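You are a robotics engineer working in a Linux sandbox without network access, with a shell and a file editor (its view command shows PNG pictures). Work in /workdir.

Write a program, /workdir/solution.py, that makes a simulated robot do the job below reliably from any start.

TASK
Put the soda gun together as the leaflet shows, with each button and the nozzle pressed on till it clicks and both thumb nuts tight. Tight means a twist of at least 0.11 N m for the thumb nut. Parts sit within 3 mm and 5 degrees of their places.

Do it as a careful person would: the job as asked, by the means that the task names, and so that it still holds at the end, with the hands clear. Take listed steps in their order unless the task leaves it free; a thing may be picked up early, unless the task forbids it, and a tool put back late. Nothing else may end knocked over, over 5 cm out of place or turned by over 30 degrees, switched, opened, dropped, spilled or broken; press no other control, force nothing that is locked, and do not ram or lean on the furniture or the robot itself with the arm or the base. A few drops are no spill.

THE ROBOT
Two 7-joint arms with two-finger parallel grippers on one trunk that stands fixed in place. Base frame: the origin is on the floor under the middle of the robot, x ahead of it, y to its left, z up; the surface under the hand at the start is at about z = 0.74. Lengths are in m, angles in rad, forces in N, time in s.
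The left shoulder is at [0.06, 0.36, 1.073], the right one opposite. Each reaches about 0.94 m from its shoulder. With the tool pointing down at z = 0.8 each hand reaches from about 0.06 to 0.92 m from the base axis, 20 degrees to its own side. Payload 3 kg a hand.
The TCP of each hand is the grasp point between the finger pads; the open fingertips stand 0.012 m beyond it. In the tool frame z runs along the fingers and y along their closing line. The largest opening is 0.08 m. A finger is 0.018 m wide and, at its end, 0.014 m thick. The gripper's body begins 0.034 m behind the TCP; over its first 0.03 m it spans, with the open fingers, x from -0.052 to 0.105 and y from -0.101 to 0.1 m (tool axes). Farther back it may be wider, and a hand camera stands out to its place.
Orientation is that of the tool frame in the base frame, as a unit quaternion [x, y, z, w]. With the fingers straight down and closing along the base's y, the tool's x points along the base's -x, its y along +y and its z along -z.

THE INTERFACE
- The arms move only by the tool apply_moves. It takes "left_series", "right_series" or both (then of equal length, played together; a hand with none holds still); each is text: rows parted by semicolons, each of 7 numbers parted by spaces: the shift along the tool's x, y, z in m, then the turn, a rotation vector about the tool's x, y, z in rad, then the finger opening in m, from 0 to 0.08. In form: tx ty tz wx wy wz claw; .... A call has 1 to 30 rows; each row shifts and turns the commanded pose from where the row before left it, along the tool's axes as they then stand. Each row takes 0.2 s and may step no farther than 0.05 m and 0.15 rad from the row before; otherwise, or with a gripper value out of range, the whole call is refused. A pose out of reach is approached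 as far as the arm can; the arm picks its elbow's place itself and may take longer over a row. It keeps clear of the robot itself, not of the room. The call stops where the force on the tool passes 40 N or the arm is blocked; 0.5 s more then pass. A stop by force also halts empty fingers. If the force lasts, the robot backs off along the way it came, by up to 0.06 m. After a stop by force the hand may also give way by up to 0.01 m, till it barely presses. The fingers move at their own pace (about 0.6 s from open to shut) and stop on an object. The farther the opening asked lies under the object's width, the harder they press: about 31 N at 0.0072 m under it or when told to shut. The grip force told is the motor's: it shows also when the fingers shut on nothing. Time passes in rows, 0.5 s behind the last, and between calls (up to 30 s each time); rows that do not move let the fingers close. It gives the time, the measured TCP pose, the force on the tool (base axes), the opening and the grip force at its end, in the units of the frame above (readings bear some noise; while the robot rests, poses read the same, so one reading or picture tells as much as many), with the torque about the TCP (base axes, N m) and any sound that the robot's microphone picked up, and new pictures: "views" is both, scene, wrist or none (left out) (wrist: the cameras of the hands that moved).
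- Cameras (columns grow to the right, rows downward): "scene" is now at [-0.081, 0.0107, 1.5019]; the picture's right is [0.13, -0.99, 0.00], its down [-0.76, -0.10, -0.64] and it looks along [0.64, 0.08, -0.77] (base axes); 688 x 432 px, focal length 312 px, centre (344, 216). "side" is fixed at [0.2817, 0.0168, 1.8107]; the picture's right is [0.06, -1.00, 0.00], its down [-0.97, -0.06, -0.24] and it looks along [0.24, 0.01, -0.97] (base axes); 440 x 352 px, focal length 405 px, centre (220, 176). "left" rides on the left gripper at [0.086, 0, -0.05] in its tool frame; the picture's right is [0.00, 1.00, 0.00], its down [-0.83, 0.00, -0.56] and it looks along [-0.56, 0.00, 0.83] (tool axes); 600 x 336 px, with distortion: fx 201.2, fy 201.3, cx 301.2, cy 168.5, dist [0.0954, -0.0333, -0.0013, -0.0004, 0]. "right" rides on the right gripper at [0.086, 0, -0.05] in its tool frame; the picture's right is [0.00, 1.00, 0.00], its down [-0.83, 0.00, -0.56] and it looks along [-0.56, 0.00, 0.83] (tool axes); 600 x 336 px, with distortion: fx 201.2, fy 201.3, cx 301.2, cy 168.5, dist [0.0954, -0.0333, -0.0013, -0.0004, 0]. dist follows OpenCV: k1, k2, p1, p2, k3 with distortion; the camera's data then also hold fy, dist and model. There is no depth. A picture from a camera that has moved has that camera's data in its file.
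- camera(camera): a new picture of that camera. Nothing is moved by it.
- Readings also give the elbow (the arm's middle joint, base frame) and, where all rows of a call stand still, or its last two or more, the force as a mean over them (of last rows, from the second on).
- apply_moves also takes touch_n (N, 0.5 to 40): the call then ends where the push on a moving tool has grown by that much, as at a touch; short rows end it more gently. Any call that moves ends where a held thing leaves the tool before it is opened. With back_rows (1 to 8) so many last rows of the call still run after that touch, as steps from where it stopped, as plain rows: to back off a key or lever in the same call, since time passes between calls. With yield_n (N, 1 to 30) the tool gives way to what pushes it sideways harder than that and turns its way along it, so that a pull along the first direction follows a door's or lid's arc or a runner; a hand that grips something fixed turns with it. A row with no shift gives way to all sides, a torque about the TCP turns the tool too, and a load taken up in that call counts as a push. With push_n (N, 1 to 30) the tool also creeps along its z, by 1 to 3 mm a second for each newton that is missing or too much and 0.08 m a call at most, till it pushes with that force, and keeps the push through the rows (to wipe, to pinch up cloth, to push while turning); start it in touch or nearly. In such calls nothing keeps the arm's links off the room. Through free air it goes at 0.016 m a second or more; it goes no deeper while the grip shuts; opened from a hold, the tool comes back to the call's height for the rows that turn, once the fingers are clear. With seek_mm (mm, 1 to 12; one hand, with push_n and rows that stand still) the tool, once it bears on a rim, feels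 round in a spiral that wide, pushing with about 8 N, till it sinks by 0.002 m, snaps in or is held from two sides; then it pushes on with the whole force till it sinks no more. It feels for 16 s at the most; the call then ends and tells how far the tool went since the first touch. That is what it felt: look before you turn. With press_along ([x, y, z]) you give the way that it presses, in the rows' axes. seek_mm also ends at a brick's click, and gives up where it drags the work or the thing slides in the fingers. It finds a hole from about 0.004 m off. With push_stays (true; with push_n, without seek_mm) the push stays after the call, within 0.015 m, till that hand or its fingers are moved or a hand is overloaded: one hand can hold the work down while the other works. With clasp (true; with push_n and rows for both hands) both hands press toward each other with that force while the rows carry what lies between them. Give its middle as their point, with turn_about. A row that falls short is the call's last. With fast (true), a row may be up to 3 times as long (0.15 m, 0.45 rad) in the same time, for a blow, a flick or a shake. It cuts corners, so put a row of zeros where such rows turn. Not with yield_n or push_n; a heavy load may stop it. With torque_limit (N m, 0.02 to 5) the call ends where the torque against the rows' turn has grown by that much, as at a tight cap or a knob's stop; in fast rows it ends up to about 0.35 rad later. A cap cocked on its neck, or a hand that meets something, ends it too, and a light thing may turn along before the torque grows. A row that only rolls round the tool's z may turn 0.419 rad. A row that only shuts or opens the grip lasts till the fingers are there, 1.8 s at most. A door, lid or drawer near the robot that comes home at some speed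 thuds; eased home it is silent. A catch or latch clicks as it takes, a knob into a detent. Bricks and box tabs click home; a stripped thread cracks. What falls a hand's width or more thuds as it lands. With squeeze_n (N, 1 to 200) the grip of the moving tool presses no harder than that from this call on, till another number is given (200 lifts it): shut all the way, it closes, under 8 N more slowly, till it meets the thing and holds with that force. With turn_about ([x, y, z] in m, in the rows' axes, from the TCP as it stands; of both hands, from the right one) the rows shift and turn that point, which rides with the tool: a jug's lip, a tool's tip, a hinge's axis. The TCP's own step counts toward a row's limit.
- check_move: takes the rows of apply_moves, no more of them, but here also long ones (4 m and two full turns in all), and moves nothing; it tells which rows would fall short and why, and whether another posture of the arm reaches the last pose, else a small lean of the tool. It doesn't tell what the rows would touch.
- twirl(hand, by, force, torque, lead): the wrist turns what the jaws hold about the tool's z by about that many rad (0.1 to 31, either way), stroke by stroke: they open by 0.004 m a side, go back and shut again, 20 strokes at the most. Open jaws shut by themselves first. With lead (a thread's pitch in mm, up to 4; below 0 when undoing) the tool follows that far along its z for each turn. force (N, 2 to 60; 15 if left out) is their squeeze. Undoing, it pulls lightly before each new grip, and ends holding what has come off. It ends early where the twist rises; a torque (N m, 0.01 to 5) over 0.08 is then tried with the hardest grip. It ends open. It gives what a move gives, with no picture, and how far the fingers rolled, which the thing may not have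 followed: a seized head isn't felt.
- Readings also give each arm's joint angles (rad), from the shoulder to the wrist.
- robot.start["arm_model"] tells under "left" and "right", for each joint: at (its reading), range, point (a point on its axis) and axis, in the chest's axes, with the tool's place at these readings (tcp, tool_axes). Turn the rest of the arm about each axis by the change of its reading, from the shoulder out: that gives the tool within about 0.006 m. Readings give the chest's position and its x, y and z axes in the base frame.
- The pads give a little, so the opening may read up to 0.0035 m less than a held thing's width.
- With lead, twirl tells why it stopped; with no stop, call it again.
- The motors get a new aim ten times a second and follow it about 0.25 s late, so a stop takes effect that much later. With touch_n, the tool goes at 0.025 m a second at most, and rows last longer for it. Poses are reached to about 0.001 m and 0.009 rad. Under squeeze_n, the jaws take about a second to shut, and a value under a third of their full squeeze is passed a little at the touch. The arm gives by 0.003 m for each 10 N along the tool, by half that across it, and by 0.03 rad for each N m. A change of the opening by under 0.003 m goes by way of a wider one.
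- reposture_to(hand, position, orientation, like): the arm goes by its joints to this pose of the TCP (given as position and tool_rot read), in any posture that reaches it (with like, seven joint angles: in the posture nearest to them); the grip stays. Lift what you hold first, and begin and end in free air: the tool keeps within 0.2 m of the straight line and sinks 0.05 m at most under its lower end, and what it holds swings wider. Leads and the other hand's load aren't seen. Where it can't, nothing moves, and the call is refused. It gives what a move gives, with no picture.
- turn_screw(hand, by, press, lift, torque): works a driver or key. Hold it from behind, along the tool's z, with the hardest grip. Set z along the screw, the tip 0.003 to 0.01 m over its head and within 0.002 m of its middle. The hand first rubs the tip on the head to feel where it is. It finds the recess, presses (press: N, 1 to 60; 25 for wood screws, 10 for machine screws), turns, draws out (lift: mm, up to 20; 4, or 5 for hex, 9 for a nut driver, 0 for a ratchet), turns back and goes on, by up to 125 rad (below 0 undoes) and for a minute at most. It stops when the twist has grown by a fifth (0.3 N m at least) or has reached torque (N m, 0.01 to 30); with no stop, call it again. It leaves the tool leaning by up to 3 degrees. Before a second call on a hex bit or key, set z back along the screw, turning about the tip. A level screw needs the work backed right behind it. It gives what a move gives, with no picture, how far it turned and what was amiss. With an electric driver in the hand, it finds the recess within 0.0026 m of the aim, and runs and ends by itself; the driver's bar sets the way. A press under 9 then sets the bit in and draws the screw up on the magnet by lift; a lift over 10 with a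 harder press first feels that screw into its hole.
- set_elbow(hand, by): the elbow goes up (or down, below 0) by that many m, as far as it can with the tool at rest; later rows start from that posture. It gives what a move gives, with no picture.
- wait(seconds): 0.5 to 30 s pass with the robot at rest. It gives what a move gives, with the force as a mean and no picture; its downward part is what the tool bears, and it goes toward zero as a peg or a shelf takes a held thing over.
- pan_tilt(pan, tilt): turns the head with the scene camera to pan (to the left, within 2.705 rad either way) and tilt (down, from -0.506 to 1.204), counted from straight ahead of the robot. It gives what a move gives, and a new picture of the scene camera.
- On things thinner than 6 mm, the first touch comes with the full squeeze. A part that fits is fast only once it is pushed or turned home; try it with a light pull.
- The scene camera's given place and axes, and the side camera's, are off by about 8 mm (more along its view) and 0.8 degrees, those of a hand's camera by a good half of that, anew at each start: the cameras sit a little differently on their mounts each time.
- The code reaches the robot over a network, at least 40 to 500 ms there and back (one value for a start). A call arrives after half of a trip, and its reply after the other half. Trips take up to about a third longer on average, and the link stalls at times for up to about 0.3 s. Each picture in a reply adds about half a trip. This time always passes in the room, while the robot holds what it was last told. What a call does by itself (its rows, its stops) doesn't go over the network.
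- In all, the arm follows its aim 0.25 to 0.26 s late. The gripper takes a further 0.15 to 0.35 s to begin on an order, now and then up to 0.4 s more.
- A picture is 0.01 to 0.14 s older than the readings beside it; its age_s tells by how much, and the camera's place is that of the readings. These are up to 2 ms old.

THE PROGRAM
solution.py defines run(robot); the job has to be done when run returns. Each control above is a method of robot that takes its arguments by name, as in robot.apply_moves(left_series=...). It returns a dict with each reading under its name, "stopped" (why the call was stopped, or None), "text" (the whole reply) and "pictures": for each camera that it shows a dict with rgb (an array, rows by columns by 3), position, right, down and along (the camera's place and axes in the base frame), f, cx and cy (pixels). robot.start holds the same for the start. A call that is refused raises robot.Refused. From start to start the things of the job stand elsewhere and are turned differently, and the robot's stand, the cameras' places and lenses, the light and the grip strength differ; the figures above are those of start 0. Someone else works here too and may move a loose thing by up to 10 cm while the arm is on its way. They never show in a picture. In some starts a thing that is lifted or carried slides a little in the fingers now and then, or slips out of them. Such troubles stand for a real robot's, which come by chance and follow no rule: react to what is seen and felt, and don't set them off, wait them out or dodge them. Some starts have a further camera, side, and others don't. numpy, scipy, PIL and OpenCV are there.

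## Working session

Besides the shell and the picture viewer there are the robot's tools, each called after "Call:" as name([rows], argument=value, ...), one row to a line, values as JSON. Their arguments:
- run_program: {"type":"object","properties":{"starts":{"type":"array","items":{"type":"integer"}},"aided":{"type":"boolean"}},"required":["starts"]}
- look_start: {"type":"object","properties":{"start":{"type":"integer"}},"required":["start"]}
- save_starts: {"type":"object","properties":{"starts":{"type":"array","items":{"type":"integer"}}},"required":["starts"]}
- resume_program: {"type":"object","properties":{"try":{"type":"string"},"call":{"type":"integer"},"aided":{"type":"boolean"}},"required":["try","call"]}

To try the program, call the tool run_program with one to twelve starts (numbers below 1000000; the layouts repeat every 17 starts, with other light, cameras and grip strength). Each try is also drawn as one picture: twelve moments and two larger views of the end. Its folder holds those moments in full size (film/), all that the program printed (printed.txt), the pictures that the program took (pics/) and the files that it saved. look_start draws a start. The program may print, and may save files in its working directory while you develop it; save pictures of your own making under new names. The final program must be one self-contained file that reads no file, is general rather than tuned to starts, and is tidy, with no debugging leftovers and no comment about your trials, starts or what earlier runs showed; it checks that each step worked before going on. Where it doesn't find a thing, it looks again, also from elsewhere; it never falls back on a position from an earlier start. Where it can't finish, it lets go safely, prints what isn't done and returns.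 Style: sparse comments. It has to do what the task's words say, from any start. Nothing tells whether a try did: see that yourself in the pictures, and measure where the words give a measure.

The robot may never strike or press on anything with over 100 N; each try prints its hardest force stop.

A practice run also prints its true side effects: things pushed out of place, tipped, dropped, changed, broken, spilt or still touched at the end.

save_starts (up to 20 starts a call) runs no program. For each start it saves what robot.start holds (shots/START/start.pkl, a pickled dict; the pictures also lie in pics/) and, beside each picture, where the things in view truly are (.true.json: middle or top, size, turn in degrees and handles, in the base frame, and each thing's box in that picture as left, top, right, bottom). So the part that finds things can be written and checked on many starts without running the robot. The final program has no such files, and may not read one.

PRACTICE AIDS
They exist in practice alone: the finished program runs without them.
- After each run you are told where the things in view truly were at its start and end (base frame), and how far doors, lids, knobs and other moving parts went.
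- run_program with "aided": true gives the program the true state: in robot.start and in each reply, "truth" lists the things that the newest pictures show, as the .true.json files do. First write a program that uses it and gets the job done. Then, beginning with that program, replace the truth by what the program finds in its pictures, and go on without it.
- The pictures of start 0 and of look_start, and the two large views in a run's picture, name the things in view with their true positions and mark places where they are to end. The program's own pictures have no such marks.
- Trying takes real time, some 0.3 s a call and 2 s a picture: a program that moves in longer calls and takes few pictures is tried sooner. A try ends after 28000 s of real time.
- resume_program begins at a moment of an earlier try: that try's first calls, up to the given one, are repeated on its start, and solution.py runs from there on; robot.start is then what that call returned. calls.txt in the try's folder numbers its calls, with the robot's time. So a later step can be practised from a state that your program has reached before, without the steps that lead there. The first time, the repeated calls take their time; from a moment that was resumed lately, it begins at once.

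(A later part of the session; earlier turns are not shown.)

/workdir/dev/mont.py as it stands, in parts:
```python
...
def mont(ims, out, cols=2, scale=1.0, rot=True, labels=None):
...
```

```bash
cd /workdir && cat dev/meas.py | head -120; cat dev/mont.py; ls runs/007_start17 runs/003_start0 runs/003_start0/pics | head -80
```

```text
import sys; sys.path.insert(0,'dev')
from geo import *
from mont import mont
np.set_printoptions(suppress=True,linewidth=200)
m=np.load('dev/m0_6.npy')
Rm=np.array([[0,-0.8272,-0.5619],[1,0,0],[0,-0.5619,0.8272]])
def ring(r,z,n=48,c=(0,0)):
    a=np.arange(n)*2*np.pi/n
    return np.c_[c[0]+r*np.cos(a),c[1]+r*np.sin(a),np.full(n,z)]
def lathe(prof,c=(0,0)): return np.vstack([ring(r,z,48,c) for r,z in prof])
def rrect(a,b,r,z):
    t=np.linspace(0,np.pi/2,9); q=np.c_[a-r+r*np.cos(t),b-r+r*np.sin(t)]
    q=np.vstack([q*[1,1],(q*[-1,1])[::-1],q*[-1,-1],(q*[1,-1])[::-1]]); return np.c_[q,np.full(len(q),z)]
def place(P,x,y,yaw): return P@Rot.from_euler('z',yaw).as_matrix().T+[x,y,0.74]
def norm(v,P):
    p,R=v.pose(m); c=(P-p)@R; return c[:,:2]/np.maximum(c[:,2:],1e-3)
def samples(v,solids,use,step=2.5):
    H=[]; out=[]
    for P in solids:
        q=norm(v,P); i=cv2.convexHull(q.astype(np.float32),returnPoints=False)[:,0]; H.append((i,q[i]))
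    for k in use:
        i,q=H[k]; e=np.roll(q,-1,0)-q; L=np.linalg.norm(e,axis=1); c=np.r_[0,np.cumsum(L)]
        s=np.arange(0,c[-1],step/200); j=np.searchsorted(c,s,'right')-1; t=(s-c[j])/L[j]
        pt=q[j]+e[j]*t[:,None]; ok=(abs(pt)<[1.33,0.78]).all(1)&~((pt[:,1]>0.36)&(abs(pt[:,0])>0.25))
        for l,(i2,q2) in enumerate(H):
            if l in use[k]:
                e2=np.roll(q2,-1,0)-q2; n2=np.c_[e2[:,1],-e2[:,0]]/np.linalg.norm(e2,axis=1)[:,None]
                ok&=((pt@n2.T-(q2*n2).sum(1)).max(1)>1.5/200)
        a,b=i[j],np.roll(i,-1)[j]
        p,R=v.pose(m); za=(solids[k][a]-p)@R[:,2]; zb=(solids[k][b]-p)@R[:,2]; t=t*za/(t*za+(1-t)*zb)
        out.append((k,a[ok],b[ok],t[ok]))
    return out
def pts(solids,sm): return np.vstack([solids[k][a]*(1-t[:,None])+solids[k][b]*t[:,None] for k,a,b,t in sm])
def edges(v,solids,sm,r):
    P=pts(solids,sm); D=np.vstack([solids[k][b]-solids[k][a] for k,a,b,t in sm]); D/=np.linalg.norm(D,axis=1)[:,None]
    uv=v.proj(P,m); t=v.proj(P+D*1e-5,m)-uv; t/=np.linalg.norm(t,axis=1)[:,None]; n=np.c_[t[:,1],-t[:,0]]
    o=np.arange(-r-1,r+1.01,0.25); g=0
    im=v.rgb.astype(np.float32)
    for w in (-1,0,1):
        Q=(uv[:,None]+n[:,None]*o[None,:,None]+t[:,None]*w).astype(np.float32); g=g+cv2.remap(im,Q[...,0],Q[...,1],cv2.INTER_CUBIC)/3
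    G=np.linalg.norm(g[:,6:]-g[:,:-6],axis=2); o=o[3:-3]
    j=np.argmax(G[:,1:-1]*np.exp(-0.5*(o[1:-1]/r)**2),1)+1; I=np.arange(len(j))
    for _ in range(3): j=np.clip(j+(G[I,j+1]>G[I,j])*1-(G[I,j-1]>G[I,j])*1,1,len(o)-2)
    a,b,c=G[I,j-1],G[I,j],G[I,j+1]; d=o[j]+0.25*np.clip(0.5*(a-c)/np.minimum(a-2*b+c,-1e-6),-1,1)
    return uv+n*d[:,None],n,np.clip(b/30,0,1)*(b>8)
def fit(Vs,model,par,free,use,rs=(5,4,3,2,2,1.5,1.5),show=None,ids=None,scale=3,cols=4):
    par=dict(par)
    for r in rs:
        so=model(par); D=[]
        for v in Vs:
            sm=samples(v,so,use)
            if sum(len(s[1]) for s in sm)>5: D.append((v,sm,*edges(v,so,sm,r)))
        def f(x):
            so=model({**par,**dict(zip(free,x))})
            return np.concatenate([((v.proj(pts(so,sm),m)-q)*n).sum(1)*w for v,sm,q,n,w in D])
        o=least_squares(f,[par[k] for k in free],loss='cauchy',f_scale=max(0.3,r/6),x_scale=1e-3,diff_step=None)
        par.update(zip(free,o.x))
    sd=np.sqrt(np.diag(np.linalg.pinv(o.jac.T@o.jac)))*0.5
    print(' '.join(f'{k}={par[k]*1e3:.2f}({s*1e3:.2f})' for k,s in zip(free,sd)),'med',np.median(abs(o.fun)).round(3),len(o.fun))
    if show:
        so=model(par); ims=[]
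        for v,sm,q,n,w in [D[i] for i in ids or range(len(D)) if -len(D)<=i<len(D)]:
            uv=v.proj(pts(so,sm),m); lo=np.maximum(uv.min(0)-8,0).astype(int); hi=(uv.max(0)+8).astype(int)
            c=((v.rgb[lo[1]:hi[1],lo[0]:hi[0]]/255)**0.7*255).astype(np.uint8); k=scale/max(c.shape[:2])
            c=cv2.resize(c,None,fx=k,fy=k,interpolation=cv2.INTER_CUBIC)
            for p in (uv-lo+0.5)*k-0.5: cv2.circle(c,(int(p[0]*16),int(p[1]*16)),10,(0,255,0),-1,cv2.LINE_AA,4)
            ims.append(c)
        mont(ims,show,cols,1)
    return par
S=pickle.load(open('runs/003_start0/shots.pkl','rb')); S2=pickle.load(open('runs/002_start0/shots.pkl','rb'))
A=[V(s['pic']) for s in S]; B=[V(s['pic']) for s in S2]
def gun(p):
    head=np.vstack([rrect(p['a']-d,p['b']-d,p['r']-d,z) for d,z in [(p['e'],p['top']),(.3*p['e'],p['top']-.3*p['e']),(0,p['top']-p['e']),(0,p['bot']+p['e']),(.3*p['e'],p['bot']+.3*p['e']),(p['e'],p['bot'])]])
    sp=lathe([(p['sr'],p['a']),(p['sr'],p['su']-.001),(p['sr']-.001,p['su'])])[:,[2,0,1]]+[0,0,p['sz']]
    han=lathe([(p['hr'],-p['a']),(p['hr'],-0.135)])[:,[2,0,1]]+[0,0,p['sz']]
    so=[head,sp,han]
    for s in (1,-1): so.append(lathe([(p['tr'],p['top']),(p['tr'],p['tz']-.0005),(p['tr']-.0005,p['tz'])],(s*p['tu']+p['tc'],0)))
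    for i in (1,0,-1):
        for j in (1,-1): so.append(lathe([(p['mr'],p['top']+.003),(p['mr'],p['mz']-.0007),(p['mr']-.0007,p['mz'])],(i*p['mu']+p['mc'],j*p['mv'])))
    so.append(ring(p['sr']+.0002,p['ou'])[:,[2,0,1]]+[0,0,p['sz']])
    return [place(s,p['x'],p['y'],p['yaw']) for s in so]
if __name__=='__main__':
    par=dict(x=.6835,y=.0185,yaw=np.pi/2,a=.066,b=.029,r=.012,e=.002,top=.066,bot=.024,sr=.0095,su=.080,sz=.045,hr=.018,tr=.0025,tz=.086,tu=.054,tc=0,mr=.003,mz=.0745,mu=.026,mv=.013,mc=0,ou=.073)
    Vs=A[1:17]+B[5:9]
    par=fit(Vs,gun,par,['x','y','yaw','a','b','top','bot','r'],{0:[1,2,3,4]})
    par=fit(Vs,gun,par,['sr','su','sz'],{1:[0]},rs=(8,8,6,4,3,2,2))
    par=fit(Vs,gun,par,['hr'],{2:[0]})
    par=fit(Vs,gun,par,['tr','tz','tu','tc'],{3:[],4:[]},rs=(4,3,2,2))
    par=fit(Vs,gun,par,['mr','mz','mu','mv','mc'],{k:[] for k in range(5,11)},rs=(2,2,1.5,1.5))
    use={0:[1,2,3,4],1:[0],3:[],4:[],**{k:[] for k in range(5,11)}}
    par=fit(Vs,gun,par,['x','y','yaw','a','b','top','bot','r','e','sr','su','sz','tr','tz','tu','tc','mr','mz','mu','mv','mc'],use,rs=(1.5,1.5,1.5),show='v/a.png',ids=[0,1,2,9,10,11],scale=520,cols=3)
    pickle.dump(par,open('dev/gun0.pkl','wb'))
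import sys, pickle, numpy as np, cv2
def mont(ims, out, cols=2, scale=1.0, rot=True, labels=None):
    T=[]
    for i,im in enumerate(ims):
        im=np.ascontiguousarray(im[::-1,::-1] if rot else im)
        im=cv2.resize(im,None,fx=scale,fy=scale,interpolation=cv2.INTER_CUBIC)
        if labels: cv2.putText(im,str(labels[i]),(3,14),0,0.5,(255,255,0),1)
        T.append(im)
    h=max(t.shape[0] for t in T); w=max(t.shape[1] for t in T)
    W=np.zeros((h*((len(T)+cols-1)//cols),w*cols,3),np.uint8)
    for i,t in enumerate(T):
        W[(i//cols)*h:(i//cols)*h+t.shape[0],(i%cols)*w:(i%cols)*w+t.shape[1]]=t
    cv2.imwrite(out,W[...,::-1])
runs/003_start0:
calls.txt
film
film.png
pics
printed.txt
shots.pkl
solution.py

runs/003_start0/pics:
000_left.json
000_left.png
000_right.json
000_right.png
000_scene.json
000_scene.png
000_side.json
000_side.png
005_right.json
005_right.png
008_right.json
008_right.png
011_right.json
011_right.png
013_right.json
013_right.png
015_right.json
015_right.png
018_right.json
018_right.png
020_right.json
020_right.png
022_right.json
022_right.png
025_right.json
025_right.png
027_right.json
027_right.png
030_right.json
030_right.png
032_right.json
032_right.png
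034_right.json
034_right.png
036_right.json
036_right.png
039_right.json
039_right.png
042_right.json
042_right.png
044_right.json
044_right.png
047_right.json
047_right.png
051_right.json
051_right.png
053_right.json
053_right.png
056_right.json
056_right.png
058_right.json
058_right.png
061_right.json
061_right.png
063_right.json
063_right.png
065_right.json
065_right.png
068_right.json
068_right.png
072_right.json
072_right.png
076_right.json
076_right.png
079_right.json
079_right.png
082_right.json
082_right.png
085_right.json
085_right.png
```

```bash
cd /workdir && cat dev/meas2.py | head -80; cat dev/geo.py; cat dev/e2.py
```

```text
import sys; sys.path.insert(0,'dev')
from meas import *
par=pickle.load(open('dev/gun0.pkl','rb')); par.update(su=.085,sz=.047,sr=.011)
Vs=A[1:17]+B[5:9]
par=fit(Vs,gun,par,['sr','su','sz'],{1:[0]},rs=(3,3,2,2,1.5),show='v/1.png',ids=[0,1,-8,-7,-5,-1],scale=230,cols=6)
par=fit(Vs,gun,par,['e','a','b','top','bot','r','x','y'],{0:[1,2,3,4]},rs=(1.5,1.5,1.5))
pickle.dump(par,open('dev/gun0b.pkl','wb'))
def btn(p): return [place(lathe([(p['r'],.001),(p['r'],p['h']-.001),(p['r']-.001,p['h'])]),p['x'],p['y'],0),place(lathe([(p['fr'],0),(p['fr'],p['fh'])]),p['x'],p['y'],0)]
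for x,y,Vs,o in [(.568,-.019,[A[i] for i in (2,5,7,10,11,17,21)],2),(.61,.161,[A[i] for i in (1,2,12,14,16)]+B[5:10],0),(.399,.192,[A[i] for i in (5,6,7,27,28)],3)]:
    fit(Vs,btn,dict(x=x,y=y,r=.0077,h=.017,fr=.0095,fh=.0015),['x','y','r','h','fr'],{0:[1],1:[0]},rs=(3,2,2,1.5),show=f'v/{o}.png',scale=230,cols=6,ids=range(-5,0))
def nut(p): return [place(lathe([(p['r']-.0007,p['b']),(p['r'],p['b']+.0007),(p['r'],p['h']-.0007),(p['r']-.0007,p['h'])]),p['x'],p['y'],0),place(lathe([(p['fr'],0),(p['fr'],p['b'])]),p['x'],p['y'],0)]
fit([A[i] for i in (5,6,7,21,26,27)]+[B[10]],nut,dict(x=.504,y=.139,r=.011,h=.02,fr=.0055,b=.009),['x','y','r','h','fr','b'],{0:[1],1:[0]},rs=(3,2,2,1.5),show='v/4.png',scale=230,cols=6,ids=range(-6,0))
def noz(p): return [place(lathe([(p['r'],-.027),(p['r2'],p['u']),(p['r3'],p['l'])])[:,[2,0,1]]+[0,0,p['z']],p['x'],p['y'],p['yaw'])]
fit([A[i] for i in (1,2,5,6,7,9,15,16,29,30)]+B[5:9],noz,dict(x=.682,y=.234,yaw=np.radians(103),r=.0155,r2=.0155,r3=.010,u=.005,l=.027,z=.025),['x','y','yaw','r','r2','r3','u','l','z'],{0:[]},rs=(4,3,2,2,1.5),show='v/5.png',scale=230,cols=6,ids=range(-6,0))
def plate(p):
    so=[np.vstack([rrect(p['a'],p['b'],.0002,z) for z in (p['t'],p['t']-p['d'])])]
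    so+=[ring(p['hr'],p['t'],48,(i*p['hu']+p['hc'],j*p['hv'])) for i in (1,0,-1) for j in (1,-1)]+[ring(p['sr'],p['t'],48,(i*p['su']+p['sc'],0)) for i in (1,-1)]
    return [place(s,p['x'],p['y'],p['yaw']) for s in so]
p=dict(x=.462,y=-.129,yaw=np.radians(44),a=.066,b=.029,t=.009,d=.002,hr=.0085,hu=.026,hv=.013,hc=0,sr=.003,su=.055,sc=0)
fit([A[18],A[19],B[11]],plate,p,[k for k in p if k not in 'd'],{k:[] for k in range(9)},rs=(3,2,2,1.5),show='v/6.png',scale=460,cols=3)
ims=[cv2.imread(f'v/{i}.png') for i in (1,2,4,5,6)]
cv2.imwrite('v/a.png',np.vstack([cv2.copyMakeBorder(i,0,0,0,1400-i.shape[1],0) for i in ims]))
import pickle, numpy as np, cv2
from scipy.spatial.transform import Rotation as Rot
from scipy.optimize import least_squares
class V:
    def __init__(s, pic):
        s.rgb=pic['rgb']; s.p=np.array(pic['position'],float)
        s.R=Rot.from_matrix(np.array([pic['right'],pic['down'],pic['along']]).T).as_matrix()
        s.K=np.array([[pic['f'],0,pic['cx']],[0,pic.get('fy',pic['f']),pic['cy']],[0,0,1.]]); s.dist=np.array(pic.get('dist',[0]*5),float)
    def pose(s,m):
        return s.p+s.R@m[:3], s.R@Rot.from_rotvec(m[3:6]).as_matrix()
    def proj(s,P,m):
        p,R=s.pose(m); c=(np.asarray(P)-p)@R
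        x,y=c[...,0]/c[...,2],c[...,1]/c[...,2]; k1,k2,p1,p2,k3=s.dist; r2=x*x+y*y; g=1+k1*r2+k2*r2*r2
        f=1+(m[6] if len(m)>6 else 0)
        o=m[7:9] if len(m)>7 else (0,0)
        return np.stack([f*s.K[0,0]*(x*g+2*p1*x*y+p2*(r2+2*x*x))+s.K[0,2]+o[0], f*s.K[1,1]*(y*g+p1*(r2+2*y*y)+2*p2*x*y)+s.K[1,2]+o[1]],-1)
    def rays(s,uv,m):
        p,R=s.pose(m); uv=np.asarray(uv,float).reshape(-1,1,2)
        if len(m)>7: uv=uv-m[7:9]
        K=s.K.copy()
        if len(m)>6: K[0,0]*=1+m[6]; K[1,1]*=1+m[6]
        n=cv2.undistortPointsIter(uv,K,s.dist,None,None,(3,30,1e-8))[:,0]
        d=np.c_[n,np.ones(len(n))]@R.T
        return p,d/np.linalg.norm(d,axis=1,keepdims=True)
    def plane(s,uv,z,m):
        p,d=s.rays(uv,m); return p+d*((z-p[2])/d[:,2:])
    def ortho(s,m,c,z,half,res,yaw=0):
        a=np.arange(-half[0],half[0],res); b=np.arange(-half[1],half[1],res)
        A,B=np.meshgrid(a,b)
        u=np.array([np.sin(yaw),-np.cos(yaw),0]); v=np.array([-np.cos(yaw),-np.sin(yaw),0])
        P=np.array([c[0],c[1],z])+A[...,None]*u+B[...,None]*v
        uv=s.proj(P,m).astype(np.float32)
        return cv2.remap(s.rgb,uv[...,0],uv[...,1],cv2.INTER_CUBIC)
def tri(p1,d1,p2,d2):
    b=(d1*d2).sum(1); w=p2-p1; e=d1@w; f=d2@w
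    t1=(e-b*f)/(1-b*b); t2=(b*e-f)/(1-b*b)
    return (p1+d1*t1[:,None]+p2+d2*t2[:,None])/2, t1, t2

def run(robot):
    d = Dev(robot)
    d.go('left', [0.40, 0.55, 1.05], down(0))
    h = 'right'
    d.go(h, [0.74, -0.14, 0.95], down(0, 0.6))
    d.go(h, [0.80, -0.17, 0.86], down(0, 0.6))
    d.snap(h, 'leaf')
    d.go(h, [0.70, -0.14, 0.95], down(0, 0.3))
    c = np.array([0.685, 0.03])
    for yaw, pitch, z, dx, dy in [(0, 0, .88, 0, 0), (0, -.4, .87, 0, 0), (0, .3, .87, 0.02, 0), (0.8, 0, .87, 0, 0), (1.57, 0, .87, 0, 0), (1.57, 0, .87, 0, .05), (1.57, -.3, .87, 0, .04), (2.2, 0, .89, 0, 0),
                                  (0, 0, .93, 0, 0), (-.8, 0, .87, 0, 0), (-1.57, 0, .87, 0, 0), (-1.57, 0, .86, 0, 0.05), (-1.57, -.3, .87, 0, 0), (-2.2, 0, .89, 0, 0), (0, 0, .86, 0, -0.1), (0, 0, .84, 0, 0)]:
        d.go(h, [c[0] + dx, c[1] + dy, z], down(yaw, pitch))
        d.snap(h, 'gun')
    d.go(h, [0.6, 0.03, 0.86], down(0, 0.4))
    d.go(h, [0.62, 0.03, 0.79], down(0, 0.5))
    d.snap(h, 'gunside')
    d.go(h, [0.6, 0.03, 0.86], down(0, 0.4))
    c = np.array([0.462, -0.129])
    for yaw, pitch, z in [(0, 0, .86), (0.77, -.4, .82), (0.77, 0.3, .78), (2.3, 0, .82), (0, 0, .8), (-0.8, 0, .8), (-0.8, .4, .77), (-2.3, 0, .82)]:
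        d.go(h, [c[0], c[1], z], down(yaw, pitch))
        d.snap(h, 'plate')
    d.go(h, [0.504, 0.139, 0.85], down(0))
    d.go(h, [0.504, 0.139, 0.76], down(0, 0.4))
    d.snap(h, 'nut')
    d.go(h, [0.504, 0.139, 0.85], down(0))
    d.go(h, [0.399, 0.192, 0.85], down(0))
    d.go(h, [0.399, 0.192, 0.76], down(0, 0.4))
    d.snap(h, 'btn')
    d.go(h, [0.399, 0.192, 0.76], down(0))
    d.snap(h, 'btn')
    d.go(h, [0.5, 0.0, 0.9], down(0))
    d.go(h, claw=0, rest=4)
    d.snap(h, 'shut')
    d.go(h, claw=0.02, rest=4)
    d.snap(h, 'shut')
    for k in range(3):
        for st in [.0005, .0005, .0005, .001, .002, -.0005, -.0005, -.001, -.002, -0.0005]:
            p = d.cmd[h][0].copy()
            p[k] += st
            d.go(h, p)
    d.save()
```

```bash
cd /workdir && python3 -c "
import sys; sys.path.insert(0,'dev')
from mont import *
S=pickle.load(open('runs/003_start0/shots.pkl','rb'))
mont([S[i]['pic']['rgb'] for i in (1,2,5,7,11,13)],'v/a.png',2,1.15)
S=pickle.load(open('runs/007_start17/shots.pkl','rb'))
mont([s['pic']['rgb'] for s in S],'v/b.png',2,1.15)
print(S[0]['truth'][:3])
"
```

```text
[{'name': 'button plate', 'centre': [0.462, -0.129, 0.744], 'size': [0.132, 0.058, 0.009], 'yaw': 44.0, 'tilt': 0, 'foot_top_z': [0.74, 0.749]}, {'name': 'red button', 'centre': [0.605, 0.223, 0.748], 'size': [0.019, 0.019, 0.017], 'yaw': -165.0, 'tilt': 0, 'foot_top_z': [0.74, 0.757]}, {'name': 'green button', 'centre': [0.584, 0.318, 0.748], 'size': [0.019, 0.019, 0.017], 'yaw': -169.0, 'tilt': 0, 'foot_top_z': [0.74, 0.757]}]
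```

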